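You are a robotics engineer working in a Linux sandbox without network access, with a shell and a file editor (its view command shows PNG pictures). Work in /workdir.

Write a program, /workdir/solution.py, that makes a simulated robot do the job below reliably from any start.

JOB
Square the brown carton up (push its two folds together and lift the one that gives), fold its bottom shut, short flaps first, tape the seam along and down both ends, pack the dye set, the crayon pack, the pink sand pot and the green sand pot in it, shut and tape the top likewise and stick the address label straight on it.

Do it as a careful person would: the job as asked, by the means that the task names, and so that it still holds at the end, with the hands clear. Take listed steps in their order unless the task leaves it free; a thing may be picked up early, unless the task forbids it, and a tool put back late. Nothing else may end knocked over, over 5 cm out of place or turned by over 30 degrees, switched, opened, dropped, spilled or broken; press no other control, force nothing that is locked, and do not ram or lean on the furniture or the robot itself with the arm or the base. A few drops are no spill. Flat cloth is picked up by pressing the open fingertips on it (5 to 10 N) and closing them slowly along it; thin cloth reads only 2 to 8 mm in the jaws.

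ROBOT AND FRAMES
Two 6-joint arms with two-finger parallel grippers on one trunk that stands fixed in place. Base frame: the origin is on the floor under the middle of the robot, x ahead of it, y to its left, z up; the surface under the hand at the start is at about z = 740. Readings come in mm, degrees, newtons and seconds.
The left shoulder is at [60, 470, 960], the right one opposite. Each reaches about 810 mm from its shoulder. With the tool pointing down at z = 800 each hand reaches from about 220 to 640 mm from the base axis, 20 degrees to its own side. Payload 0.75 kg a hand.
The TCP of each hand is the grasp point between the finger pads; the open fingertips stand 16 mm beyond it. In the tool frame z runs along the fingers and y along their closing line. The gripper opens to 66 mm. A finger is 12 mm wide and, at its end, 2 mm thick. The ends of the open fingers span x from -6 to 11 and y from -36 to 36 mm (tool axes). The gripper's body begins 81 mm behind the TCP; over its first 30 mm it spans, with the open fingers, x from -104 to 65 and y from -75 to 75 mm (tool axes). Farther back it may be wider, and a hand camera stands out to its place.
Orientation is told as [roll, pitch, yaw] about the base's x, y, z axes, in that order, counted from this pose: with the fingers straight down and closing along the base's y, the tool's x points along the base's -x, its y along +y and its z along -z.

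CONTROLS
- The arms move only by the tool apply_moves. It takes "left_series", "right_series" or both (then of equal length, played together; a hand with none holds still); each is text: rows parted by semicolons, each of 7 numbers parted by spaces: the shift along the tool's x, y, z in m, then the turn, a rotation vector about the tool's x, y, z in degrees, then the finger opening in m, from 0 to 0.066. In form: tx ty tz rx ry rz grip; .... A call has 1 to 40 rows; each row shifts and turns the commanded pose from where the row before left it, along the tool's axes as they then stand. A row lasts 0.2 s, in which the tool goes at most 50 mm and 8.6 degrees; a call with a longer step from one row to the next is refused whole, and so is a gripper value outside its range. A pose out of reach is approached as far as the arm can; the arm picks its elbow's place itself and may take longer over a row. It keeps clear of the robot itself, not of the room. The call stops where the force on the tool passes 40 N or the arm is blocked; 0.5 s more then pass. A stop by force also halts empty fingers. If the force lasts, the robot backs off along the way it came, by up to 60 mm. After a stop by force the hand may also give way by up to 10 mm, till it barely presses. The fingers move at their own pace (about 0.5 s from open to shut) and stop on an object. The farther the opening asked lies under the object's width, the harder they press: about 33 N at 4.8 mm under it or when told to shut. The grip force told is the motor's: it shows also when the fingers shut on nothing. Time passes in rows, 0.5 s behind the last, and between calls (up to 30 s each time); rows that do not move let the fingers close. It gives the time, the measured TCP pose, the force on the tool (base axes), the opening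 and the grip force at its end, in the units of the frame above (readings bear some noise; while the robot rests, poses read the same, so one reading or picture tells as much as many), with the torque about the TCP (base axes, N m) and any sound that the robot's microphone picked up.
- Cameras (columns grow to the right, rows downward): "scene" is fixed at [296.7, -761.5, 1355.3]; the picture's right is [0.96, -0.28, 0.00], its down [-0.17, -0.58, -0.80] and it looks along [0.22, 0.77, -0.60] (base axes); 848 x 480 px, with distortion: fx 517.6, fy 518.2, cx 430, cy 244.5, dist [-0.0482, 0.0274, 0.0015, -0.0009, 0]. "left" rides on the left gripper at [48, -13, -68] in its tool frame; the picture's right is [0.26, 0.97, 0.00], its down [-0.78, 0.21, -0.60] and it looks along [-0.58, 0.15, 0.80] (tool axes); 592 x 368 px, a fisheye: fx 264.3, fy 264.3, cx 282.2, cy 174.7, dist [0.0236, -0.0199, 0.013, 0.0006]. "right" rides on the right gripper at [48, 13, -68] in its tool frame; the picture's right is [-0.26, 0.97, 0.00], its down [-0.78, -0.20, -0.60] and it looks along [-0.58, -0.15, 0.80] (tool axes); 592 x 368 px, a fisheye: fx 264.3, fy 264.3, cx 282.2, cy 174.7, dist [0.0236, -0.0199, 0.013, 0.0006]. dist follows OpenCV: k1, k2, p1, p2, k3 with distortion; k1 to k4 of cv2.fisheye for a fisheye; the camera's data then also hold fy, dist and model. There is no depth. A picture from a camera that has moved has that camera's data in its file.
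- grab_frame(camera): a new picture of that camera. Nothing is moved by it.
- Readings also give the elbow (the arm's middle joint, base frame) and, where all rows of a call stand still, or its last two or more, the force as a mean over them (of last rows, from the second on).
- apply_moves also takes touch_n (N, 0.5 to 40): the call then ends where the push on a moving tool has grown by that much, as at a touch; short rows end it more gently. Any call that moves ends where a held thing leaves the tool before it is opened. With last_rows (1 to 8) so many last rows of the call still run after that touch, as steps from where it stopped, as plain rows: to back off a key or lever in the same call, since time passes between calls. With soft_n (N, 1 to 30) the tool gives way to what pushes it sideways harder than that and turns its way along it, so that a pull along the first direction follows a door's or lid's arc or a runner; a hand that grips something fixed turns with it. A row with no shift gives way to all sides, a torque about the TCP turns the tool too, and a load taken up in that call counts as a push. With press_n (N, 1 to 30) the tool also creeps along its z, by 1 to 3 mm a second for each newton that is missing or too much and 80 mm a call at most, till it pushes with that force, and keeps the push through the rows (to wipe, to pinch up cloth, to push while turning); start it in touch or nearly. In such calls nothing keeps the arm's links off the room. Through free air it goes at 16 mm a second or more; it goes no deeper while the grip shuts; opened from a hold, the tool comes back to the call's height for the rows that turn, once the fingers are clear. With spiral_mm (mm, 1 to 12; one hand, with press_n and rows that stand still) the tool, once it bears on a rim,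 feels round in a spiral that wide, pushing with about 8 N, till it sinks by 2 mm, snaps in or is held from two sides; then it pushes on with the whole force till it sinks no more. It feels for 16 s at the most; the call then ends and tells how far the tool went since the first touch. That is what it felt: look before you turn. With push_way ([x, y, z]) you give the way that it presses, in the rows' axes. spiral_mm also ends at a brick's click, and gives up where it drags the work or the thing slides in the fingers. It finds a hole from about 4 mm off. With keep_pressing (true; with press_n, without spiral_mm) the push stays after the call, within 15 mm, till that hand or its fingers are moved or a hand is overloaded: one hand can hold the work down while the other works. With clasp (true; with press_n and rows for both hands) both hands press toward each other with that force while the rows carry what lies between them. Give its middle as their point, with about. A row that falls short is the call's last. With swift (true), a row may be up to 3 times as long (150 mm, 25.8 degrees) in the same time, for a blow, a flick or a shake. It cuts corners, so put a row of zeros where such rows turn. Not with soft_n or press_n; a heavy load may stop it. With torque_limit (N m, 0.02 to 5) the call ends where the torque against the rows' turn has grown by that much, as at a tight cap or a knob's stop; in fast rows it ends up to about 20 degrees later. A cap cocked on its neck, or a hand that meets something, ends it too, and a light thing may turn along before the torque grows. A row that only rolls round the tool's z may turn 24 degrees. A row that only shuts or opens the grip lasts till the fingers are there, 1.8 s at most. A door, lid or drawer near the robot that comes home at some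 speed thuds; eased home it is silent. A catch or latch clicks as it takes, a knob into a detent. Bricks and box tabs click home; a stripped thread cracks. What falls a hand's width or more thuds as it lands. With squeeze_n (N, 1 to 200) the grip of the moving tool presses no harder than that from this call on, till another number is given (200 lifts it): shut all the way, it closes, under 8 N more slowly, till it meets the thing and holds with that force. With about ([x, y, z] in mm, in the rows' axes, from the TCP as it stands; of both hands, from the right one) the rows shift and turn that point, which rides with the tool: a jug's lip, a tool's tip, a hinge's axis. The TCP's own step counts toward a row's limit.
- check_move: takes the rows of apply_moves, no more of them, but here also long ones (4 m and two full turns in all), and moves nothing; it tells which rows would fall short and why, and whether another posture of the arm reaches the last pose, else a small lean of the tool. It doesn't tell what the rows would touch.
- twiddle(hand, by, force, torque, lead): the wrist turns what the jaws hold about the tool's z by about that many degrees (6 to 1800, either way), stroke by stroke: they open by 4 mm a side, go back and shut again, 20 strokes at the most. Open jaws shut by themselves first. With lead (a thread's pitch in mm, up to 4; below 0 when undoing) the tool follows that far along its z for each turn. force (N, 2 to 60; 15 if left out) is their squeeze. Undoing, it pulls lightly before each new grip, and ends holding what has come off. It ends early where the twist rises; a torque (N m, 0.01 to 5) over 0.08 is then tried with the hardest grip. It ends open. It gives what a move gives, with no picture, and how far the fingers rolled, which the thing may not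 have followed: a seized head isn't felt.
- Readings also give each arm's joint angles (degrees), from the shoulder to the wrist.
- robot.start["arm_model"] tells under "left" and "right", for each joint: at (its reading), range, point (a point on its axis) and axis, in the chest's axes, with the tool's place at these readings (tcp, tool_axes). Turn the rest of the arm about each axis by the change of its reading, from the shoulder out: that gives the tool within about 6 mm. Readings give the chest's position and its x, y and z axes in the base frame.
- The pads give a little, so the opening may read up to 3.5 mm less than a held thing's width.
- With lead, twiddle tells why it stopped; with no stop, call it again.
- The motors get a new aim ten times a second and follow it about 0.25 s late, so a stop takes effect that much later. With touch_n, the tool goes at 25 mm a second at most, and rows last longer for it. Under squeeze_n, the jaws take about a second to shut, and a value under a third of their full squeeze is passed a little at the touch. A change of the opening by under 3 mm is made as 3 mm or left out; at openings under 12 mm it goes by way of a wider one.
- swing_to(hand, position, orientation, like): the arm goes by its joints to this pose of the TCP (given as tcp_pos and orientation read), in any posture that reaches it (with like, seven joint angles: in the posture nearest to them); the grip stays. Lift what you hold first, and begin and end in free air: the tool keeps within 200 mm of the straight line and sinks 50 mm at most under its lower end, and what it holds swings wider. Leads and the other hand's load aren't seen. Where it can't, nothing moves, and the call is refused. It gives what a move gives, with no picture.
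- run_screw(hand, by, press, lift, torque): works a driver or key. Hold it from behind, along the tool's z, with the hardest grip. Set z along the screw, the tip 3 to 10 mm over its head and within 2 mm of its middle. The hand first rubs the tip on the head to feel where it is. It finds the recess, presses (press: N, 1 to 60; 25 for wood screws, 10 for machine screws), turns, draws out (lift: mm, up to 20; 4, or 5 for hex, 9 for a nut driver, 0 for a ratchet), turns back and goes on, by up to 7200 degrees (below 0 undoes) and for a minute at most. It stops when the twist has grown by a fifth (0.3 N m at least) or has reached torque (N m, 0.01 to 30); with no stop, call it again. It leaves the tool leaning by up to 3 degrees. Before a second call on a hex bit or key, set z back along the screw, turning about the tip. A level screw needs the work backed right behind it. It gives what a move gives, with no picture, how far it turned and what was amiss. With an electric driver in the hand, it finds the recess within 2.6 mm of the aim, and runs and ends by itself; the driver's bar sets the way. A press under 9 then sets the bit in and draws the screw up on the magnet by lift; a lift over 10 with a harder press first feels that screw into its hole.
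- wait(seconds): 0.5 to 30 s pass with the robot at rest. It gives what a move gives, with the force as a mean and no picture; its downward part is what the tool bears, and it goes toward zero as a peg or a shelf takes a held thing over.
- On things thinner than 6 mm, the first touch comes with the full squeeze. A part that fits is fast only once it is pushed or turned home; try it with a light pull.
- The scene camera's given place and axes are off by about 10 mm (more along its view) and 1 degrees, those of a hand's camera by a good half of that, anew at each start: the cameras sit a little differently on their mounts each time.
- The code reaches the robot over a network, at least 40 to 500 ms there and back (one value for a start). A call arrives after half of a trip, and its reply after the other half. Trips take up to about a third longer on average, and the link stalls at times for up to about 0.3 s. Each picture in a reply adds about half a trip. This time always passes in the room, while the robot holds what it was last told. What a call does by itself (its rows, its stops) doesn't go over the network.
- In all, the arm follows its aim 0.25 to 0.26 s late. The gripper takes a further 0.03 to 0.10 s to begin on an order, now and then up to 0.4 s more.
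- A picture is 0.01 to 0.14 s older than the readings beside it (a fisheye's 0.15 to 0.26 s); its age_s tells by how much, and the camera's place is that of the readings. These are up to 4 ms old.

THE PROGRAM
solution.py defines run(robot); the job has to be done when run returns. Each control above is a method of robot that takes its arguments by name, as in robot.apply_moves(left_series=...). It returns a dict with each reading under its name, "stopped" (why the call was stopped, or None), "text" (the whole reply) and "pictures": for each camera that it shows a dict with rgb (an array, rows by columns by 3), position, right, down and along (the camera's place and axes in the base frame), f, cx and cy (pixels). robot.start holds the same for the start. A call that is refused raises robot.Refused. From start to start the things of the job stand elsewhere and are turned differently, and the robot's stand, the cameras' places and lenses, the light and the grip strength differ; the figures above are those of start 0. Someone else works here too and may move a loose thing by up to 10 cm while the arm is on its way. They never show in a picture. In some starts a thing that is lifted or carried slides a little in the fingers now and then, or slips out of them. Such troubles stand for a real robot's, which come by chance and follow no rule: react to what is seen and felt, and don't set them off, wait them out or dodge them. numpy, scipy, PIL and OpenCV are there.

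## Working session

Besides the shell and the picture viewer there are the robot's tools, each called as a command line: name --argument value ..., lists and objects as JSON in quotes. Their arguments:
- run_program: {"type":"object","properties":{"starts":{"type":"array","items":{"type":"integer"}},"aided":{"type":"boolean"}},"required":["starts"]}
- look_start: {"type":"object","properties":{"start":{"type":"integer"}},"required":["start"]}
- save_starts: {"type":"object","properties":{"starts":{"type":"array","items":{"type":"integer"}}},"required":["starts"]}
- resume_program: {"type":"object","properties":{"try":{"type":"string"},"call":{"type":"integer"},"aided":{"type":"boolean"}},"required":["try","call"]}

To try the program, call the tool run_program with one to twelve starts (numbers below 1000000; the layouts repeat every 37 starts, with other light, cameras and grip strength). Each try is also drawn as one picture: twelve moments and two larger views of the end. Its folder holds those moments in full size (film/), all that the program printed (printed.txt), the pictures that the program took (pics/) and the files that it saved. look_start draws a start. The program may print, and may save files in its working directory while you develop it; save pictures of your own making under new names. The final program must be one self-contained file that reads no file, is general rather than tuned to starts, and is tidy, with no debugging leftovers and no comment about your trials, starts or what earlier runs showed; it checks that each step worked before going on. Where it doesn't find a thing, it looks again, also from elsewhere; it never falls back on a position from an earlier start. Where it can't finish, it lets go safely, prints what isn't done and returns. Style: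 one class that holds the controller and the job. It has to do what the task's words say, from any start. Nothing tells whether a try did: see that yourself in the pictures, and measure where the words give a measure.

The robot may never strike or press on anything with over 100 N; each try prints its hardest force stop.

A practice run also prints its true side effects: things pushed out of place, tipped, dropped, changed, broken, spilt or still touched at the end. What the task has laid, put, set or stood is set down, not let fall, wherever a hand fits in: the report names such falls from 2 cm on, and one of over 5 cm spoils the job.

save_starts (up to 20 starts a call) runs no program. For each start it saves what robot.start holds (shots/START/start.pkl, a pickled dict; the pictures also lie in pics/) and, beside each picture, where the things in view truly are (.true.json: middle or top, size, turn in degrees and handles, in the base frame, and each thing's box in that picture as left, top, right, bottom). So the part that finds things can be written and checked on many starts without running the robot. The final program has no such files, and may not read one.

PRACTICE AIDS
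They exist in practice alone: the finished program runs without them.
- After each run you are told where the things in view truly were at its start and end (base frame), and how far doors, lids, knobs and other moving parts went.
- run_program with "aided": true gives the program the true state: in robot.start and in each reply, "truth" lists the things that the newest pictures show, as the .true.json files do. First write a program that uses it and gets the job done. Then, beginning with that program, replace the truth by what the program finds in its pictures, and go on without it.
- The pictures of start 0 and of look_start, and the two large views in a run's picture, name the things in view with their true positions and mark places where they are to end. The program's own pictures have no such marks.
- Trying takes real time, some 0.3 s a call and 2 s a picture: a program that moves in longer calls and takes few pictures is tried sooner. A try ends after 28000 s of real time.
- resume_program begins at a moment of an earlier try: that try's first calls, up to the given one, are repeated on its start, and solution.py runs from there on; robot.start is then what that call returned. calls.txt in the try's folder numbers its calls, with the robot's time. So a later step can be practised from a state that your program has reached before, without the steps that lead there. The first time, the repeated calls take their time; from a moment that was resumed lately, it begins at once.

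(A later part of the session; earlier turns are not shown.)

```bash
cd /workdir && cat src/f_find.py src/j_job.py dev.py
```

```text
    # ------------------------------------------------------------------ finding things

    def balance(self, views):
        """Takes the table's grey as the measure of each camera's colours."""
        for hand in HANDS:
            seen = np.vstack([self.sample(v, v["rgb"], floor_grid(TABLE)[30:75, 40:220]).reshape(-1, 3) for v in views if v["hand"] == hand])
            top = seen.max(1)
            self.grey[hand] = np.median(seen[(top > .6 * np.percentile(top, 75)) & (np.ptp(seen, axis=1) < .22 * top)], axis=0)

    def sample(self, view, image, points):
        origin, axes = self.camera(view)
        return cv2.remap(image, np.float32(pixels(view, (points - origin) @ axes)), None, cv2.INTER_LINEAR)

    def evidence(self, view, colour):
        """A picture of 1 where it shows the colour, of -1 where it shows another, and of 0 where it tells nothing."""
        rgb = cv2.GaussianBlur(np.float32(view["rgb"] / self.grey[view["hand"]]), (3, 3), .7)
        hue, strength, light = cv2.split(cv2.cvtColor(rgb, cv2.COLOR_RGB2HSV))

        def shows(name):
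            return np.any([((hue - h0) % 360 <= h1 - h0) & (s0 <= strength) & (strength <= s1) & (v0 <= light) & (light <= v1)
                           for h0, h1, s0, s1, v0, v1 in COLOURS[name]], axis=0)

        own = cv2.morphologyEx(np.uint8(shows(colour)), cv2.MORPH_CLOSE, np.ones((3, 3)))
        enclosed = cv2.drawContours(0 * own, cv2.findContours(own, cv2.RETR_EXTERNAL, cv2.CHAIN_APPROX_SIMPLE)[0], -1, 1, cv2.FILLED)
        return np.float32(np.where(own, 1, np.where(enclosed | shows("dark") | shows("white"), 0, -1)))

    def plan_view(self, views, colour, height):
        """What the pictures tell of a colour at each place over the table."""
        layers = np.array([self.sample(v, self.evidence(v, colour), floor_grid(height)) for v in views])
        return layers.sum(0) / (abs(layers).sum(0) + .5)

    def fit(self, views, colour, shape, guess, steps):
        """Varies the numbers of a shape, a list of convex parts, till its outline covers the colour best in all pictures.

        Gives the numbers and the share, from -1 to 1, by which the pictures agree inside that outline.
        """
        points, sights = np.vstack(shape(*guess)), []
        middle, radius = (points.min(0) + points.max(0)) / 2, size(np.ptp(points, axis=0)) / 2 + 30
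        for view in views:
            origin, axes = self.camera(view)
            axes, half = frame(middle - origin, axes[:, 0]), np.tan(np.arcsin(min(radius / size(middle - origin), .88)))
            lines = np.stack(np.broadcast_arrays(*np.meshgrid(*[np.linspace(-half, half, 201)] * 2), 1), -1)
            sights.append((origin, axes, half, self.sample(view, self.evidence(view, colour), origin + lines @ axes.T)))

        def covered(numbers):
            parts, inside = shape(*numbers), []
            for origin, axes, half, seen in sights:
                mask = np.zeros((201, 201), np.uint8)
                for part in parts:
                    P = (part - origin) @ axes
                    cv2.fillConvexPoly(mask, cv2.convexHull(np.int32(1600 * (P[:, :2] / np.maximum(P[:, 2:], 5) / half + 1))), 1, shift=4)
                inside.append(seen[mask > 0])
            return np.concatenate(inside)

        best, score = vec(*guess), covered(guess).sum()
        moves = np.diag(steps)[np.nonzero(steps)]
        for scale in (4, 2, 1, .5, .25):
            for _ in range(12):
                before = score
                for move in np.vstack([moves, -moves]) * scale:
                    tried = covered(best + move).sum()
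                    if tried > score:
                        best, score = best + move, tried
                if score == before:
                    break
        inside = covered(best)
        return best, score / (abs(inside).sum() + .1 * len(inside) / len(views) + 1)

    def locate(self, views, name, within=np.inf):
        """Searches for a thing, within a distance of where it was. Notes and gives it as a block, or gives None."""
        colour, height, parts = LOOKS[name]

        def shape(x, y, yaw):
            return [vec(x, y, TABLE) + part @ turn(yaw * Z).T for part in parts]

        seen, places, tries = self.plan_view(views, colour, TABLE + height), floor_grid(TABLE).reshape(-1, 3), []
        was = self.things.get(name, block(O, 0, O))
        near = np.linalg.norm(places - was["p"], axis=1) < within
        for yaw in was["yaw"] + np.arange(-40, 41, 10) if name == "tape gun" and within < np.inf else range(0, 360, 10):
            mask = np.zeros((101, 101), np.float32)
            for part in shape(0, 0, yaw):
                cv2.fillConvexPoly(mask, cv2.convexHull(np.int32(part[:, 1::-1] / CELL + 50.5)), 1)
            match = cv2.filter2D(seen, -1, 1.7 * mask - .7 * cv2.dilate(mask, np.ones((7, 7))), borderType=cv2.BORDER_CONSTANT).ravel()[near]
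            tries.append((match.max(), *places[near][match.argmax(), :2], yaw))
        (x, y, yaw), share = self.fit(views, colour, shape, max(tries)[1:], (2, 2, 0 if "pot" in name else 2))
        if share < .15:
            return None
        yaw = wrap(yaw) if name == "tape gun" else wrap(yaw + 60, 180) - 60 if name == "flat carton" else wrap(yaw + 90, 180) - 90
        self.things[name] = block(vec(x, y, TABLE), yaw, SIZES[name])
        return self.things[name]

    def search(self, hand, name):
        """Looks for a thing from high over the hand's half of the table."""
        views, m = [], MIRROR[hand]
        for y, side in ((-450, 150), (-280, 200), (-130, 230)):
            self.fly(**{hand: self.facing(hand, m * vec(330, y, 1050), m * vec(440, y, TABLE), m[1] * side)}, over=1040, hold=2)
            views.append(self.look(hand))
        thing = self.locate(views, name)
        self.check(thing, f"the {name} isn't to be seen")
        return thing

    def hover(self, hand, name, pose, over):
        """Takes a hand to its waypoint pose(thing) over a thing and finds that anew. Gives it, or None if it has been moved."""
        before = pose(self.things[name])
        self.fly(**{**{h: self.rest(h) for h in HANDS if not self.state[h]["push"].any()}, hand: before}, over=over, hold=2)
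        thing = self.locate([self.look(hand)], name, 130)
        if not thing:
            self.search(hand, name)
        elif size(pose(thing)["p"] - before["p"]) < 14 and size(turn_of(pose(thing)["R"].T @ before["R"])) < 10:
            return thing
        return None

    def look_at(self, centre, aside=-50, hands=HANDS):
        """Pictures of a place on the carton from its ends."""
        self.fly(**{h: self.facing(h, centre + vec(aside, -190, 170) * MIRROR[h], centre, 225 * MIRROR[h][1]) for h in hands},
                 over=centre[2] + 130, hold=2)
        return list(map(self.look, hands))

    def find_carton(self, form, angle=0, hands=HANDS):
        """Corrects the carton's place. Gives the angle of its walls or of its long flaps."""
        def shape(x, y, yaw, angle):
            return [vec(x, y, TABLE) + part @ turn(yaw * Z).T for part in carton_parts(form, angle)]

        points, views = np.vstack(shape(*self.middle[:2], self.yaw, angle)), []
        for aside in (-50, 20):
            views += self.look_at(vec(*points.mean(0)[:2], points[:, 2].max() - 70), aside, hands)
            (x, y, yaw, angle), share = self.fit(views, "brown", shape, (*self.middle[:2], self.yaw, angle), (2, 2, 1, 2))
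            if share > .7 and len(views) > 1:
                break
        self.check(share > .6, "the carton isn't where and as it should be")
        self.set_carton(vec(x, y), yaw)
        return angle

    def table_edges(self, views):
        """The x of the table's front edge and the y of its left edge."""
        seen, grid = self.plan_view(views, "grey", TABLE), floor_grid(TABLE)
        front = np.cumsum(np.percentile(seen[:, 100:210], 70, axis=1)[:60]).argmin()
        left = 200 + np.cumsum(np.percentile(seen[front + 4:front + 50], 70, axis=0)[200:]).argmax()
        return grid[front, left, :2]

    # ------------------------------------------------------------------ the job

    def check(self, good, trouble):
        if not good:
            raise RuntimeError(trouble)

    def attempt(self, action):
        """Tells whether an action worked, and keeps its trouble if not."""
        try:
            action()
        except RuntimeError as trouble:
            self.trouble = str(trouble)
            print(f"That didn't work: {trouble}")
            return False
        return True

    def persist(self, action, tries, look_again=None):
        """Tries an action till it works; after each failure the hands let go."""
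        for left in reversed(range(tries)):
            if self.attempt(action):
                return
            self.check(left, self.trouble)
            self.let_go()
            if look_again:
                look_again()

    def let_go(self):
        """Puts the tape gun down, opens the fingers where they hold something and lifts both hands clear."""
        if self.lever["right"].any():
            self.leave_gun()
        self.move(*[goal(grip=min(self.opening(h) + 25, 66), push=O) for h in HANDS], hold=2)
        self.fly(*[self.raised(h, self.state[h], self.want(h)[2] + 40) for h in HANDS], bend=0, step=15)
        self.fly(*map(self.rest, HANDS), over=1020)

    def take_stock(self):
        """Calibrates the arms and finds everything on the table."""
        views = self.survey()
        self.calibrate(views)
        self.balance(views)
        self.edges = self.table_edges(views)
        for name in LOOKS:
            if not self.locate(views, name):
                self.search("right" if name in ("tape gun", "flat carton") else "left", name)
        label, self.flat = self.things["label"], self.things.pop("flat carton")
        self.things["feeder"] = block(label["p"] + 26 * heading(label["yaw"] + 90), label["yaw"], (120, 118, 74))

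    def fixtures(self):
        return [self.things[name] for name in ("label", "feeder", "tape gun")]

    def choose_station(self):
        """Where the carton is worked on, and how far left of that it is packed. Gives the zones that this takes."""
        fixed, found = self.fixtures(), []
        for x, y in product(range(350, 411, 10), range(-50, 21, 10)):
            self.set_carton(vec(x, y), SEAM)
            above = [(vec(*g["p"][:2], 943) - d * self.a, g["R"], d) for g in map(self.stowed, GOODS) for d in range(0, 120, 10)]
            aside = max((d + 10 for p, R, d in above if not self.reaches("left", p, R)), default=0)
            zones = [block(self.spot(0, 0, TABLE), SEAM + k, (280, 116, 99)) for k in (0, 45, 90, 135)]
            zones += [block(self.spot(u, 0, TABLE), SEAM, dims) for u, dims in (
                (30, (400, 170, 99)), (-aside, (240, 170, 99)), (-aside - 180, (140, 60, 99)))]
            room = min(gap(corners(b, 7), zones) for b in fixed)
            cost = abs(x - 378) / 4 + abs(y + 5) / 6 + max(self.edges[0] + 100 - x, 0) / 2 - 2 * min(room, 18)
            found.append((cost, x, y, aside, zones))
        _, x, y, self.aside, zones = min(found)
        self.station = vec(x, y, 0)
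        self.set_carton(self.station, SEAM)
        self.open_carton = self.outline(-self.aside, RIM["open"], 14)
        return zones

    def squaring_ease(self, flat):
        """How well the hands can square the carton up where it lies."""
        a, (x, y, _), fixed = heading(flat["yaw"]), flat["p"], self.fixtures()
        near, far = flat["p"] - 195 * a, flat["p"] + 197 * a
        room = min(gap(corners(b, 7), [flat]) for b in fixed)
        return (min(self.ease("left", fixed, goal(near, lean(a, 30), 66), goal(near + 11 * Z, lean(a, 52), 66)),
                    self.ease("right", fixed, goal(far, lean(-a, 42), 66)), 4 * room - 8, 13)
                - max(abs(flat["yaw"] + 90) - 7, 0) - max(abs(x - 440) - 35, 0) / 4 - max(self.edges[0] + 110 - x, -190 - y, 0) / 4)

    def choose_place(self):
        """Where the carton is squared up."""
        found = [(self.squaring_ease(self.flat), -1, self.flat)]
        for x, y, yaw in product(range(380, 481, 20), range(-240, -39, 20), (-97, -90, -83)):
            place = block(vec(x, y, TABLE), yaw, self.flat["dims"])
            cost = size(place["p"] - self.flat["p"]) / 60 + abs(yaw + 90) / 7 + abs(x - 440) / 40 + 3
            found.append((self.squaring_ease(place) - cost, len(found), place))
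        return max(found)[2]

    def make_room(self):
        """Moves the goods out of the way of the carton and the hands."""
        flat = self.flat
        self.place = place = self.choose_place()
        zones = [block(flat["p"] + t * (place["p"] - flat["p"]), flat["yaw"] + t * (place["yaw"] - flat["yaw"]), (380, 250, 99))
                 for t in np.linspace(0, 1, 5)]
        zones += self.choose_station() + [{**place, "dims": vec(680, 110, 99)}]
        for _ in range(16):
            amiss = [name for name in GOODS if gap(corners(self.things[name], 4), zones[1:]) < 3
                     or self.packing_grip(name, self.things[name])[0] < 0]
            if not amiss:
                return
            order = sorted(amiss, key=lambda name: 6 * ("pot" in name) - self.parking_grip(name, self.things[name])[0])
            self.check(any(self.attempt(lambda: self.park(name, zones)) for name in order), "there is no room to work")
        raise RuntimeError("the goods don't get out of the way")

    def open_up(self):
        """Slides the flat carton to its place, opens it and stands it up."""
        self.set_carton(self.flat["p"] - 75 * heading(self.flat["yaw"]), self.flat["yaw"])
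        for _ in range(12):
            self.slant = self.find_carton("lying", self.slant)
            self.flat = {**self.flat, "p": self.spot(75, 0, TABLE), "yaw": self.yaw}
            if self.slant > 20:
                self.stand_up(self.slant, self.station + 120 * heading(SEAM), SEAM)
                return
            if size(self.flat["p"] - self.place["p"]) > 15 or abs(self.yaw - self.place["yaw"]) > 4:
                self.drag(self.flat, self.place)
            else:
                self.square_up()
                self.slant = 30
        raise RuntimeError("the carton doesn't open")

    def erect(self):
        """Opens the carton and stands it up square, bottom up. If it slips on the way, it may have landed either way."""
        def find_standing():
            self.find_carton("standing", self.slant)

        for _ in range(5):
            if not self.attempt(self.open_up):
                self.let_go()
            if self.attempt(find_standing):
                return self.persist(lambda: self.lock_square(120), 3, find_standing)
        raise RuntimeError("the carton doesn't stand")

    def fill(self):
        """Turns the carton over and packs it."""
        self.find_carton("bottom")
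        self.turn_over(self.station - self.aside * heading(SEAM))
        self.find_carton("open")
        self.things["carton"] = self.open_carton = self.outline(0, RIM["open"], 5)
        for name in STOWED:
            self.pack(name)
        del self.things["carton"]
        if self.aside:
            self.shove("left", self.aside)
        self.find_carton("open")

    def steps(self):
        return [("finding the things", self.take_stock), ("making room", self.make_room), ("squaring the carton up", self.erect),
                ("folding the bottom", lambda: self.shut("bottom")), ("taping the bottom", lambda: self.tape("bottom")),
                ("packing", self.fill), ("folding the top", lambda: self.shut("top")), ("taping the top", lambda: self.tape("top")),
                ("putting the tape gun back", self.restore_gun), ("sticking the label on", self.label)]

    def work(self):
        """Does the steps in their order, as far as they succeed, and takes the hands away."""
        steps = self.steps()
        while steps and self.attempt(steps[0][1]):
            steps.pop(0)
        print("Not done: " + ", ".join(name for name, _ in steps) if steps else "The carton is packed, taped and labelled.")
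        self.attempt(self.let_go)


def run(robot):
    Packer(robot).work()
"""dev wrapper round job.Packer: logging, truth, states"""
import sys,os,pickle,time,traceback,subprocess
sys.path.insert(0,'/workdir')
from job import *
import job
np.set_printoptions(precision=1,suppress=True,linewidth=200)
DRY=bool(os.environ.get('DRY'))
CAL9={'left':vec(1.11,.45,-.46,-2.86,-1.78,.58,2.4,3.07,-.39,.43,-.1,-.06),'right':vec(.39,.48,-.6,-1.98,-.66,2.39,9.97,1.57,-7.78,.44,-.07,.1)}
def cloud(h,st):
    p,R,e,w=forward(h,st['q']); P=np.vstack([fingers(st['grip']),BODY])@R.T+p
    return P,np.vstack([np.linspace(p-130*R[:,2],w,4),np.linspace(w,e,10)])
STATES={}; T0=time.time()
def load_state(state):
    if isinstance(state,tuple): return pickle.loads(pickle.load(open(f'/workdir/runs/{state[0]}/states.pkl','rb'))[state[1]])
    return pickle.load(open(f'/workdir/st/{state}.pkl','rb'))
class D(Packer):
    verbose=1
    def __init__(s,robot,state=None):
        if not DRY: sys.stdout=open('log.txt','w',buffering=1)
        s.n=0; s.T={}; s.last=''
        Packer.__init__(s,robot); s.note(robot.start)
        if state: s.__dict__.update(load_state(state)); s.__dict__.pop('verbose',0)
        if isinstance(state,tuple): s.n=state[1]
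    def note(s,r):
        for t in r.get('truth',[]):
            n=t['name']
            if n=='sand pot':
                old=[k for k in s.T if k.startswith('sand pot')]; near=sorted((size(vec(*s.T[k]['centre'])-t['centre']),k) for k in old)
                n=near[0][1] if near and (near[0][0]<30 or len(old)>1) else 'sand pot %d'%len(old)
            s.T[n]=t
    def where(s):
        return next((f'{x.name}:{x.lineno}' for x in traceback.extract_stack()[::-1] if x.name not in('where','call','move','go','fly','plan','check','settle','sight_gun','gun_sits','show','raised','wrapper','look')),'')
    def plan(s,paths,*a,**k):
        S=Packer.plan(s,paths,*a,**k)
        if DRY:
            w=set(); n=len(next(iter(S.values())))
            for i in range(n):
                C={h:cloud(h,S[h][i] if h in S else s.state[h]) for h in HANDS}; d=lambda A,B:np.linalg.norm(A[:,None]-B[None],axis=2).min()
                g=min(d(C['left'][0],C['right'][0])-8,d(C['left'][0],C['right'][1])-40,d(C['left'][1],C['right'][0])-40,d(C['left'][1],C['right'][1])-75)
                if g<15: w.add('HANDS NEAR %d'%(g//10*10))
                for h in S:
                    q=S[h][i]['q']; wr=forward(h,q)[3]
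                    if q[2]<BENT-6: w.add(h+' STRETCHED')
                    if spare(q)<2: w.add(h+' LIMIT')
                    if abs(q[4])<10 and not (len(a)>2 and a[2] is not None): w.add(h+' SINGULAR')
                    if gap(C[h][0],[DECK])<15 or (wr[0]<212 and wr[2]<880): w.add(h+' DECK')
                    if C[h][0][20:,2].min()<745: w.add(h+' TABLE')
            if hasattr(s,'W'): s.W|={x+'@'+s.where().split(':')[0] for x in w}
            elif w or os.environ.get('Q'): print('  ',s.where(),n,*sorted(w),*[np.round(S[h][-1]['q']).astype(int) for h in S])
        return S
    def check(s,good,trouble):
        if not DRY: Packer.check(s,good,trouble)
    def call(s,name,**kw):
        r=Packer.call(s,name,**kw); s.n+=1; s.note(r)
        if DRY: return r
        STATES[s.n]=pickle.dumps({**{k:v for k,v in s.__dict__.items() if k not in('robot','views','reply')},'reply':{k:v for k,v in s.reply.items() if k not in('pictures','truth')}})
        if name in('apply_moves','wait'):
            if s.verbose or r['stopped']:
                print(f"[{s.n}|{s.reply['time_s']:.0f}] {s.where()}",*[s.show(h) for h in HANDS if h+'_series' in kw],(r['stopped'] or '')[:130]+s.roller(),r.get('heard',''),end=''); c=s.cartons(); print('' if c==s.last else ' | '+c); s.last=c
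            x={k:r[k] for k in r if not k.startswith(('left','right','chest','stopped in')) and k not in('stopped','text','time_s','truth','pictures','stops so far','heard')}
            if x and name!='wait': print('     ',str(x)[:160])
        return r
    def show(s,h):
        p,R=s.pose(h); i=lambda v:','.join('%.0f'%x for x in v); return f"{h[0]} {i(p)} e {i(p-s.want(h))} g{s.opening(h):.0f} F{size(s.force(h)):.0f}"
    def cartons(s):
        o=[f"{''.join(w[0] for w in k.split()[2:])}{t['now']:.0f}" for k,t in s.T.items() if k.startswith('brown carton ') and 'now' in t and abs(t['now'])>3.5 and k[13:] not in('back wall','right wall')]
        t=s.T.get('brown carton')
        if not t or 'brown carton back wall' not in s.T: return ''
        return '%.0f,%.0f,%.0f y%.0f t%.0f '%(*(vec(*t['centre'])+s.T['brown carton back wall']['centre'])/2,t['yaw'],t['tilt'])+' '.join(sorted(o))
    def save(s,name):
        if DRY: return
        pickle.dump({k:v for k,v in s.__dict__.items() if k not in('robot','views')},open(f'/workdir/st/{name}.pkl','wb')); print('SAVED',name,'call',s.n,os.getcwd())
    def pic(s,cam): return s.call('grab_frame',camera=cam)['pictures'][cam]
    def take_stock(s):
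        if DRY:
            s.things,s.edges=pickle.load(open(f'/workdir/lay/{s.robot.arg}.pkl','rb')); label,s.flat=s.things['label'],s.things.pop('flat carton')
            s.things['feeder']=block(label['p']+26*heading(label['yaw']+90),label['yaw'],(120,118,74)); return
        s.verbose=0; Packer.take_stock(s); s.verbose=1; pickle.dump(({**s.things,'flat carton':s.flat},s.edges),open('lay.pkl','wb')); print('EDGES',s.edges,'ERR',s.error)
    def choose_station(s):
        z=Packer.choose_station(s); s.zones=z; print('STATION',s.station,s.aside); return z
    def choose_place(s):
        p=Packer.choose_place(s); f=s.flat; s.place=dict(p); print('PLACE',vec(*f['p'][:2],f['yaw']),'->',vec(*p['p'][:2],p['yaw'])); return p
    def park(s,n,z):
        a=s.things[n]['p']; s.zones=z; Packer.park(s,n,z); print('PARKED',n,a[:2],s.things[n]['p'][:2])
    def go_on(s,first=0,last=99):
        for i,(n,f) in enumerate(s.steps()):
            if first<=i<=last:
                if not DRY: print('STEP',i,n,'call',s.n,'wall %.0f cpu %.0f'%(time.time()-T0,time.process_time()))
                f()
        s.let_go()
        if not DRY: print('END call',s.n)
    def tfind(s,name):
        if name=='flat carton':
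            t=s.T['brown carton']; return block(vec(*t['centre'][:2],TABLE)+75*heading(t['yaw']),t['yaw'],SIZES[name])
        t=s.T[{'tape gun':'red tape gun','pink sand pot':'sand pot 0','green sand pot':'sand pot 1','label':'address label'}.get(name,name)]
        b=block(vec(*t['centre'][:2],TABLE),t['yaw'],SIZES[name])
        return b
    def find_carton(s,form,angle=0,hands=HANDS):
        if DRY:
            rg=np.random.default_rng(s.n+int(os.environ.get('SEED',0))*1000); J=float(os.environ.get('JIT',0))
            jit=J*rg.uniform(-1,1,4)*{'lying':(5,5,2,2),'standing':(22,22,14,4),'bottom':(12,12,8,0),'top':(12,12,8,0),'open':(12,12,5,0)}[form]
            s.fit=lambda v,c,sh,g,st:(vec(*g)+(jit if len(g)==4 else 0),1); s.look=lambda h:None
            return Packer.find_carton(s,form,angle,hands)
        g=(*s.middle[:2],s.yaw); a=Packer.find_carton(s,form,angle,hands); t=s.T['brown carton']; b=vec(*s.T['brown carton back wall']['centre']); yaw=s.yaw+wrap(t['yaw']-s.yaw,180)
        c=vec(*t['centre']) if form=='lying' else b-76.75*heading(yaw+90) if form=='standing' else (b+t['centre'])/2
        s.gauge=(s.middle-c)*(1,1,0); print('   CARTON',form,'guess',vec(*g),'seen',vec(*s.middle[:2],s.yaw,a),'err',vec(*(s.middle-c)[:2],s.yaw-yaw),'share %.2f'%s.share,s.cartons()); return a
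    def fit(s,*a):
        r=Packer.fit(s,*a); s.share=r[1]
        if a[1]=='white' and not a[3][0]: print('   LABEL ON',r)
        return r
    def locate(s,views,name,*a):
        if DRY: return s.things[name]
        b=Packer.locate(s,views,name,*a)
        if b is None: print('   NOT SEEN',name,'%.2f'%s.share); return b
        try: t=min((s.tfind(n) for n in ([name] if 'pot' not in name else list(GOODS)[:2])),key=lambda t:size(t['p']-b['p'])); e=vec(*(b['p']-t['p'])[:2],0 if 'pot' in name else wrap(b['yaw']-t['yaw'],180))
        except KeyError: e=None
        print('   SEEN',name,vec(*b['p'][:2],b['yaw']),'err',e,'%.2f'%s.share); return b
    def look(s,h):
        if DRY: return None
        v=Packer.look(s,h)
        if s.verbose: pickle.dump((v,s.T,{k:x for k,x in s.__dict__.items() if k in('error','things','state','middle','yaw','lever','grey')},s.where(),s.pose('right')),open(f"{s.n:03d}_{h}.pkl",'wb'))
        return v
    def sight_gun(s):
        if DRY: return
        try: Packer.sight_gun(s)
        finally: print('   LEVER',GUN_AXES.T@s.lever['right'],'%.2f'%s.share,s.roller())
    def holds(s,h): return s.state[h]['grip']==0 if DRY else Packer.holds(s,h)
    def attempt(s,f):
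        try: f()
        except RuntimeError as t:
            if DRY and 'room for' not in str(t) and 'no hand' not in str(t): raise
            s.trouble=str(t); print('TROUBLE',s.n,str(t)[:100],[f"{x.name}:{x.lineno}" for x in traceback.extract_tb(t.__traceback__) if x.name not in('attempt','<lambda>','move','go','fly','check','halt','persist')][-2:])
            if not DRY: s.pic('scene')
            return False
        return True
    def roller(s):
        if DRY or 'red tape gun' not in s.T or not s.lever['right'].any(): return ''
        G,R=s.gunpose(GUN_AXES); r=G+R@vec(141,-50,0); p,T=s.pose('right'); t=s.T['brown carton']; a=heading(s.yaw+wrap(t['yaw']-s.yaw,180))
        d=r-(vec(*t['centre'])+s.T['brown carton back wall']['centre'])/2-49.75*Z
        return ' roller %.0f,%.0f,%.0f RO %.0f,%.0f,%.0f'%(d@a,d@np.cross(Z,a),d[2],*GUN_AXES.T@T.T@(r-p))
    def gunpose(s,Rtg):
        from scipy.optimize import least_squares
        t=s.T['red tape gun']; G=vec(*t['centre']); hd=vec(*t['handles'][0])-G; R0=s.pose('right')[1]@Rtg
        def f(x):
            R=turn(x)@R0; return np.r_[R@vec(-93.4,-17,0)-hd,np.degrees(np.arccos(np.clip(R[2,2],-1,1)))-t['tilt'],np.hypot(*R[:2,0])*wrap(bearing(R[:,0])-t['yaw'])]
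        return G,turn(least_squares(f,np.zeros(3)+.01).x)@R0
def guard(f,robot):
    if DRY: return f(robot)
    try: f(robot)
    except Exception as e:
        print('FAIL',repr(e),[f"{x.name}:{x.lineno}" for x in traceback.extract_tb(e.__traceback__)][1:6]); robot.grab_frame(camera='scene')
    pickle.dump(STATES,open('states.pkl','wb'))
```

```bash
cd /workdir && cat src/h_tape.py
```

```text
    # ------------------------------------------------------------------ the tape

    def over_gun(self, gun, lift=140, back=75, tilt=5, grip=66):
        along = heading(gun["yaw"])
        return goal(gun["p"] - (42 + back) * along - 17 * np.cross(Z, along) + (8 + lift) * Z, lean(along, tilt), grip)

    def find_gun(self):
        self.check(any(self.hover("right", "tape gun", self.over_gun, 900) for _ in range(4)), "the tape gun doesn't keep its place")
        return self.things["tape gun"]

    def take_gun(self):
        """Takes the tape gun by its handle, so that the butt rests against the hand."""
        gun = self.find_gun()
        self.go("right", self.over_gun(gun, 70, 0, 28, 46), self.over_gun(gun, 0, 0, 28, 46), step=18)
        self.ease_off("right")
        self.go("right", goal(grip=0), hold=1)
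        self.check_gun()
        self.lever["right"], self.gun_home = GUN_AXES @ ROLLER, self.gun_home or gun
        self.fly(right=goal(self.want("right") + 170 * Z, self.state["right"]["R"], push=3 * Z), step=15)
        self.check_gun()

    def check_gun(self):
        self.check(18 < self.opening("right") < 24.5, "the tape gun doesn't sit in the fingers")

    def sight_gun(self):
        """Measures with the left hand's camera where the roller sits in the right hand's grip."""
        self.check_gun()
        p, R = self.pose("right")
        (u, w), share = self.fit([self.look("left")], "tape", lambda u, w: [
            p + (part + (u, ROLLER[1], w)) @ (R @ GUN_AXES).T for part in TAPE], ROLLER[::2], (2, 2))
        self.lever["right"] = GUN_AXES @ vec(u, ROLLER[1], w)
        self.check(share > .55 and abs(u - ROLLER[0]) < 16 and abs(w - ROLLER[2]) < 25, "the tape gun has slid in the fingers")

    def put_gun(self):
        """Lays the tape gun where it belongs, drawing it backward so that it comes to lie flat even if it droops."""
        G = turn(self.gun_home["yaw"] * Z)
        R, back = G @ GUN_AXES.T, -G[:, 0]
        p = self.gun_home["p"] + G @ vec(134 - (GUN_AXES.T @ self.lever["right"])[0], -17, 11)
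        self.fly(right=goal(p + 190 * Z - 40 * back, R, push=3 * Z), over=self.want("right")[2] + 1 if self.unsure else None, step=25, spin=5)
        self.go("right", goal(p + 40 * Z - 8 * back), step=20)
        self.set_down("right", p)
        self.things["tape gun"] = self.gun_home

    def leave_gun(self):
        """Puts the tape gun down if the hand still has it, and takes the hand up."""
        for _ in range(2):
            if self.holds("right") and self.attempt(self.put_gun):
                break
        self.go("right", goal(grip=46, push=O), hold=1)
        self.lever["right"] = O
        self.fly(right=self.raised("right", self.state["right"], 960))

    def restore_gun(self):
        """Sees to it that the tape gun lies as it lay."""
        for _ in range(4):
            gun = self.find_gun()
            if size(gun["p"] - self.gun_home["p"]) < 25 and abs(wrap(gun["yaw"] - self.gun_home["yaw"])) < 15:
                return
            self.persist(self.take_gun, 3)
            self.leave_gun()
        raise RuntimeError("the tape gun isn't back in its place")

    def gun_at(self, u, z, pitch, push=O, v=0):
        """A waypoint with the roller's axis over the seam's line and the gun pitched down from a."""
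        along, side = cos(pitch) * self.a - sin(pitch) * Z, np.cross(self.a, Z)
        R = np.column_stack([along, np.cross(side, along), side]) @ GUN_AXES.T
        return goal(self.spot(u, v, z) - R @ self.lever["right"], R, push=push + 2 * Z)

    def dab(self, u, z, pitch, way):
        """Presses the roller on harder and harder till the tape is heard to take. Gives how far in it was aimed."""
        self.heard = ""
        for depth in range(0, 25, 3):
            self.go("right", self.gun_at(u + depth * way @ self.a, z + depth * way[2], pitch, min(depth, 4) * way), step=4)
            if "rip" in self.heard:
                break
        self.check("rip" in self.heard, "the tape doesn't take")
        return depth

    def top_pitch(self, u, rim):
        """The gun's pitch on the top: clear of the left hand, but with the wrist well bent."""
        for pitch in range(104 if u > 50 else 116, 90, -2):
            q = self.solve("right", *map(self.gun_at(u, rim + 12, pitch).get, "pR"), bend=1)
            if q is not None and q[4] > 24 and -110 < q[3] < 0:
                break
        return pitch

    def tape_half(self, rim):
        """Tapes the right end wall and the seam from there past its middle, while the left hand holds the carton."""
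        at, pitch = self.gun_at, self.top_pitch(103, rim)
        self.fly(right=at(150, rim + 25, pitch), step=25, spin=5, hold=2)
        self.sight_gun()
        self.fly(right=at(205, rim + 45, 152), bend=-1, step=25, spin=5)
        self.check_gun()
        self.move(goal(push=3 * self.a - 16 * Z), [at(165, rim - 26, 158), at(138, rim - 30, 158)], step=14)
        self.check_gun()
        self.settle("right")
        self.dab(128, rim - 30, 158, -self.a)
        self.move(goal(push=-16 * Z), [at(150, rim - 25, 158), at(152, rim + 30, 150)], step=12)
        self.fly(right=at(130, rim + 42, pitch), spin=5)
        self.check_gun()
        self.go("right", at(103, rim + 36, pitch), at(103, rim + 22, pitch), step=8)
        self.settle("right")
        height = rim + 14 - self.dab(103, rim + 14, pitch, -Z)
        for u in (72, 42, 12, -18):
            self.heard, pitch = "", self.top_pitch(u, rim)
            self.go("right", at(u, height, pitch, -4 * Z, 3), step=6)
            for _ in range(3):
                if "rip" not in self.heard:
                    height -= 2
                    self.go("right", *[at(u + back, height, pitch, -4 * Z, 3) for back in (35, 0)], step=6)
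            self.check("rip" in self.heard, "the tape doesn't run")
        self.heard = ""
        self.go("right", at(-16, rim + 45, pitch), step=10)
        self.fly(right=at(-6, rim + 52, 154), bend=-1, spin=5)
        self.fly(right=at(205, rim + 70, 154), bend=-1, spin=5, hold=2)
        self.check("snap" in self.heard, "the tape isn't cut")

    def spin_carton(self, rim, by):
        """Turns the carton clockwise (or a little back), in strokes with two opposite corners between the open fingers, and onto its station."""
        def both(yaw, side, off, z, push=0, shift=O):
            corner = LONG * heading(yaw) + side * WIDE * heading(yaw + 90)
            out = heading(yaw + side * 45)
            return [goal(self.middle + shift + k * (corner + (off - 25) * out) + z * Z, turn(18 * out) @ lean(-k * out, 13), 66, -push * k * out)
                    for k in (-1, 1)]

        end, path = self.yaw - by, []
        while not path or self.yaw > end + .5:
            top, side = max((wrap(self.yaw + 35 * k + 120, 180) - 120, k) for k in (-1, 1))
            first, shift = top - 35 * side, self.station - self.middle
            last = first - min(self.yaw - end, top + 141)
            if not path:
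                self.fly(*both(first, side, 25, rim + 35), over=rim + 35)
            path = [both(yaw - 35 * side, side, 30, rim + 35) for yaw in (-100, -70, -45) if path and yaw < top]
            path += [both(first, side, 20, rim + 25), both(first, side, 18, rim - 28), both(first, side, 0, rim - 28, 4)]
            path += [both(first + t * (last - first), side, 0, rim - 28, 4, min(2 * t, 1) * shift) for t in np.arange(1, 7) / 6]
            path += [both(last, side, 18, rim - 28, 0, shift), both(last, side, 22, rim + 30, 0, shift)]
            self.move(*zip(*path), step=14, spin=4)
            self.set_carton(self.station, self.yaw + last - first)
        self.set_carton(self.middle, wrap(self.yaw + 90, 180) - 90)

    def lay_strip(self, side):
        """Sets the carton right on its station, holds it shut and tapes its right half."""
        rim = RIM[side]
        self.find_carton(side, 15)
        if abs(self.yaw - SEAM) > 7 or size(self.middle - self.station) > 20:
            self.spin_carton(rim, self.yaw - SEAM)
            self.find_carton(side, 15)
        self.hold_shut(rim)
        self.take_gun()
        self.tape_half(rim)
        self.leave_gun()
        self.go("left", goal(self.want("left") + 60 * Z, push=O), step=15)

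    def tape(self, side):
        """Tapes the seam and both ends in two overlapping strips."""
        self.persist(lambda: self.lay_strip(side), 6)
        self.find_carton(side)
        self.spin_carton(RIM[side], self.yaw - SEAM + 180)
        self.persist(lambda: self.lay_strip(side), 6)
```

```bash
cd /workdir && cat src/g_carton.py
```

```text
    # ------------------------------------------------------------------ the carton

    def set_carton(self, middle, yaw):
        self.middle, self.yaw = vec(*middle[:2], 0), yaw
        self.a, self.f = heading(yaw), heading(yaw + 90)

    def spot(self, u, v, z):
        return self.middle + u * self.a + v * self.f + z * Z

    def away(self, hand):
        return self.a if hand == "left" else -self.a

    def drag(self, flat, place):
        """Slides the flat carton toward a place under the fingertips, those of both hands if they reach it."""
        def on(hand, t, lift, push=0):
            swing, k = by * (t - .5), 1 if hand == "right" else -1
            p = flat["p"] + t * (place["p"] - flat["p"]) + k * spread * heading(swing - 90) + (10 + lift) * Z
            return goal(p, lean(heading(swing + 55 * k), 20), 66, -push * Z)

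        hands, by = HANDS, np.clip(place["yaw"] - flat["yaw"], -45, 45)
        spread = 97 / max(abs(cos(flat["yaw"] + by / 2)), .65)
        if not all(self.reaches("left", g["p"], g["R"]) for g in (on("left", t, 0) for t in (0, .5, 1))):
            hands, spread = HANDS[1:], 0
        self.fly(*[on(h, 0, 60) if h in hands else self.rest(h) for h in HANDS], over=900)
        self.move(**{h: [on(h, 0, 12), on(h, 0, 0, 3), on(h, 0, 0, 7)] for h in hands}, step=8, hold=1)
        self.move(**{h: [on(h, t, 0, 7) for t in (.25, .5, .75, 1)] for h in hands}, step=10, spin=3, hold=2)
        self.move(**{h: [on(h, 1, 15), on(h, 1, 80)] for h in hands}, step=15)
        self.set_carton(place["p"] - 75 * heading(flat["yaw"] + by), flat["yaw"] + by)

    def square_up(self):
        """Pushes the folds together, lifts the right one and holds the walls up till their creases have set, unless it slips."""
        a, near, far = self.a, self.spot(-110, 0, TABLE), self.spot(260, 0, TABLE)
        self.fly(goal(near - 10 * a + 55 * Z, lean(a, 30), 66), goal(far + 12 * a + 55 * Z, lean(-a, 42), 66), over=880)
        self.move(goal(near - 8 * a + 16 * Z), goal(far + 10 * a + 18 * Z), step=12)
        self.settle(*HANDS, tolerance=2.5)
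        self.move(goal(near - 7 * a + Z), goal(far + 9 * a + 2 * Z), step=4)
        near[2], far[2] = self.pose("left")[0][2], self.pose("right")[0][2]
        self.check(max(near[2], far[2]) < TABLE + 9, "the fingers aren't on the table beside the folds")
        self.state["right"]["way"] = np.zeros(6)
        self.move([goal(near - 4 * a, push=-10 * Z), goal(push=8 * a - 10 * Z), goal(push=14 * a - 10 * Z)],
                  [goal(far, push=-2 * Z), goal(push=-10 * a - 2 * Z), goal(push=-20 * a - 2 * Z)], step=4)

        def fold(angle, **more):
            return goal(far + 150 * ((cos(angle) - 1) * a + sin(angle) * Z) - 3 * a - 7 * Z, **more)

        self.go("right", fold(12, push=-20 * a), step=4)
        if self.lack("right") < 22:
            self.move([goal(push=12 * a - 10 * Z), goal(push=8 * a - 8 * Z)], [fold(20, push=-13 * a), fold(30, push=-8 * a)], step=8)
            self.move(goal(push=6 * a - 3 * Z), [fold(40, push=-6 * a - 2 * Z), fold(50, push=-5 * a - 2 * Z)], step=10)
            self.go("left", goal(near + 2 * a + 11 * Z, lean(a, 52), push=4 * a), spin=4)
            self.move(goal(near - 6 * a + 11 * Z), [fold(t) for t in np.linspace(58, 95, 5)], step=12)
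            self.call("wait", seconds=10)
            self.go("right", *[fold(t, push=O) for t in np.linspace(87, 30, 6)], goal(fold(30)["p"] + 30 * a), step=15)
        self.move([goal(near - 20 * a + 40 * Z, push=O), goal(near - 50 * a + 200 * Z, lean(a, 30))],
                  [goal(push=O), goal(fold(30)["p"] + 50 * a + 150 * Z)])

    def stand_up(self, slant, middle, yaw):
        """Takes the open carton by its back bottom flap and stands it, bottom up, with its back wall where that will stay."""
        a, f, height = self.a, self.f, 5 + 150 * sin(slant)
        edge = self.spot(150 * cos(slant) - 50, -124, TABLE + height)

        def pitched(deg, swing=0):
            return turn(swing * Z) @ frame(cos(deg) * f - sin(deg) * Z, a) @ turn(-26 * Y)

        first = next((deg for deg in (35, 42) if self.reaches("right", edge, pitched(deg))), 49)
        self.fly(right=goal(edge + 7 * f + 80 * Z, pitched(first), 66), over=edge[2] + 110)
        self.go("right", goal(edge + 7 * f + 14 * Z), goal(edge + 28 * f), step=14)
        start = edge + 34 * f + (first - 9) * Z
        self.go("right", goal(start, grip=0), step=8, hold=2)
        self.check(1 < self.opening("right") < 8, "the flap of the open carton isn't in the fingers")
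        swing = yaw - self.yaw
        self.set_carton(middle, yaw)
        end, path = self.spot(-50, WIDE - 2, 0), []
        for t in np.linspace(.13, 1, 6):
            tip = 90 * t ** .7
            p = start + (end - start) * t
            p[2] = TABLE + 222 * sin(tip) + (start[2] - TABLE) * cos(tip) + 4
            path.append(goal(p, pitched(first + (90 - first) * t, swing * t)))
        self.go("right", *path, goal(end + 972 * Z), step=15, spin=4, hold=2)
        self.go("right", goal(grip=40), hold=1)
        self.go("right", goal(self.spot(10, WIDE - 2, 1018), lean(-self.a, 38)))

    def pinch(self, hand, u, v, rim, tilt, grip=50):
        """Holds a standing long flap, leaning to the hand's own side."""
        p = self.spot(u, v * (WIDE - 2), rim + 45)
        for R in (lean(self.away(hand), tilt + more) for more in (0, 5, 10, 15)):
            above = p - 60 * R[:, 2] / -R[2, 2]
            if self.reaches(hand, p, R) and self.reaches(hand, above, R):
                break
        self.fly(**{hand: goal(above, R, grip)}, over=rim + 105)
        self.go(hand, goal(p), step=20)
        self.go(hand, goal(grip=0), hold=1)
        self.check(1 < self.opening(hand) < 8, "a long flap isn't in the fingers")

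    def unpinch(self, hand):
        self.go(hand, goal(grip=40, push=O), hold=1)
        ahead = self.state[hand]["R"][:, 2]
        self.go(hand, goal(self.want(hand) + 55 * ahead / ahead[2]))

    def carry(self, middle, yaw):
        """Slides the carton, which the right hand holds by a flap, to another place."""
        swing = turn((yaw - self.yaw) * Z)
        self.go("right", goal(middle + swing @ (self.want("right") - self.middle), swing @ self.state["right"]["R"]), step=10, spin=3)
        self.set_carton(middle, yaw)

    def on_flap(self, end, rim, angle, along=44, off=5, push=0, v=30):
        """A waypoint off the outside of the short flap at the left (-1) or right end, folded by an angle."""
        outside = cos(angle) * end * self.a + sin(angle) * Z
        p = self.spot(end * (110 - along * sin(angle)), v, rim - 7 + along * cos(angle))
        return goal(p + off * outside, push=-push * outside)

    def strain(self):
        """By how much the hands lack their places relative to each other."""
        return size(self.pose("left")[0] - self.want("left") - self.pose("right")[0] + self.want("right"))

    def lock_square(self, shift):
        """Carries the slanting walls against two fingers, which square them, and folds the first flap between the long ones."""
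        def on(*numbers):
            return self.on_flap(-1, rim, *numbers, v=17)

        rim, a, angles = RIM["bottom"], heading(SEAM), (0, 20, 40, 60, 80, 102)
        self.pinch("right", 20, 1, rim, 30, 32)
        self.carry(self.station + shift * a, SEAM)
        self.set_carton(self.station, SEAM)
        self.fly(goal(on(0, 105, 36)["p"], lean(a, 50), 36), over=rim + 105)
        self.go("left", on(0, 60, 30), step=20)
        self.move(on(0, 60, 10, 2), goal(self.want("right") - shift * a, push=-3 * a), step=8)
        for push in (4, 6, 8):
            self.move([on(t, 60 - t / 9, 3, push * (1 - t / 200)) for t in angles], [goal(push=-push * cos(t / 1.5) * a) for t in angles], step=7)
            self.call("wait", seconds=4)
            folded = self.strain() < 14
            self.move([on(55, 54, 12), on(10, 110) if folded else on(0, 62, 15)], goal(push=O), step=20)
            if folded:
                return
        raise RuntimeError("the walls don't come square")

    def fold_short(self, hand, rim):
        """Folds the short flap on the hand's side well past level and holds it there till its crease has set."""
        end = -1 if hand == "left" else 1
        R = lean(self.f, 10)
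        self.fly(**{hand: goal(self.on_flap(end, rim, 0, 105, 36)["p"], R, 0)}, over=rim + 105)
        self.go(hand, self.on_flap(end, rim, 0, 58, 36), step=20)
        self.go(hand, *[self.on_flap(end, rim, t, max(44, 58 - t / 7), push=t / 30) for t in (0, 25, 55, 85, 115, 140, 158)], step=8)
        self.call("wait", seconds=9)
        self.check(self.lack(hand) < 24, "a short flap doesn't fold")
        self.go(hand, self.on_flap(end, rim, 130), self.on_flap(end, rim, 100), self.on_flap(end, rim, 60, 50, 15),
                self.on_flap(end, rim, 20, 110), step=20)

    def fold_long(self, rim):
        """Folds both long flaps, each against the other hand's hold, and leaves the left hand pressing across the seam."""
        a, f = self.a, self.f
        sweep = ((0, 54, 3), (22, 50, 5), (38, 36, 3), (45, 18, 1), (46, 3, 0))
        self.pinch("right", -15, -1, rim, 38)
        self.go("right", goal(push=2 * f - 6 * Z))
        back = self.spot(-80, 77, rim - 2)
        self.fly(goal(back + 35 * f + 105 * Z, lean(a, 48), 0), over=rim + 105)
        self.go("left", goal(back + 32 * f + 55 * Z), step=20)
        self.go("left", *[goal(back - d * f + z * Z, push=-n * f - (5 - n) * Z) for d, z, n in sweep], step=8)
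        self.wait_for(lambda: self.lack("left") < 20, 9)
        self.check(self.lack("left") < 20, "the back flap doesn't fold")
        self.go("left", goal(back - 40 * f + 2 * Z, lean(a, 24)), goal(push=-18 * Z))
        self.unpinch("right")
        front = self.spot(-15, -77, rim - 2)
        self.go("right", goal(front - 35 * f + 98 * Z, grip=0), goal(front - 30 * f + 55 * Z), step=20)
        self.move([goal(push=-18 * Z - .6 * n * f) for _, _, n in sweep],
                  [goal(front + d * f + z * Z, push=n * f - (5 - n) * Z) for d, z, n in sweep], step=8)
        self.go("right", goal(push=-10 * Z))
        self.call("wait", seconds=6)
        self.check(self.lack("right") < 20, "the front flap doesn't fold")
        self.go("right", goal(self.want("right") + 60 * Z, push=O), goal(self.spot(60, -150, rim + 150)))
        self.go("left", goal(self.want("left") + 65 * Z, push=O), step=15)

    def hold_shut(self, rim):
        """Presses both long flaps down with the left hand's open fingers, one on each side of the seam."""
        p = self.spot(-80, 0, rim)
        self.fly(goal(p + 68 * Z, lean(self.a, 24), 66), over=rim + 60)
        self.settle("left")
        self.go("left", goal(p + 2 * Z, push=-8 * Z), goal(push=-16 * Z), step=10)
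        self.check(abs(self.pose("left")[0][2] - rim) < 12, "the long flaps aren't down")

    def fold_shorts(self, rim):
        self.pinch("left", -70, 1, rim, 45)
        if self.opening("right") < 8:
            self.unpinch("right")
        self.fold_short("right", rim)
        self.pinch("right", 62, 1, rim, 38)
        self.unpinch("left")
        self.fold_short("left", rim)
        self.unpinch("right")

    def shut(self, side):
        """Folds one side of the carton shut, short flaps first."""
        form = ("standing", 88) if side == "bottom" else ("open", 0)
        self.persist(lambda: self.fold_shorts(RIM[side]), 3, lambda: self.find_carton(*form))
        self.persist(lambda: self.fold_long(RIM[side]), 3, lambda: self.find_carton(*form))
```

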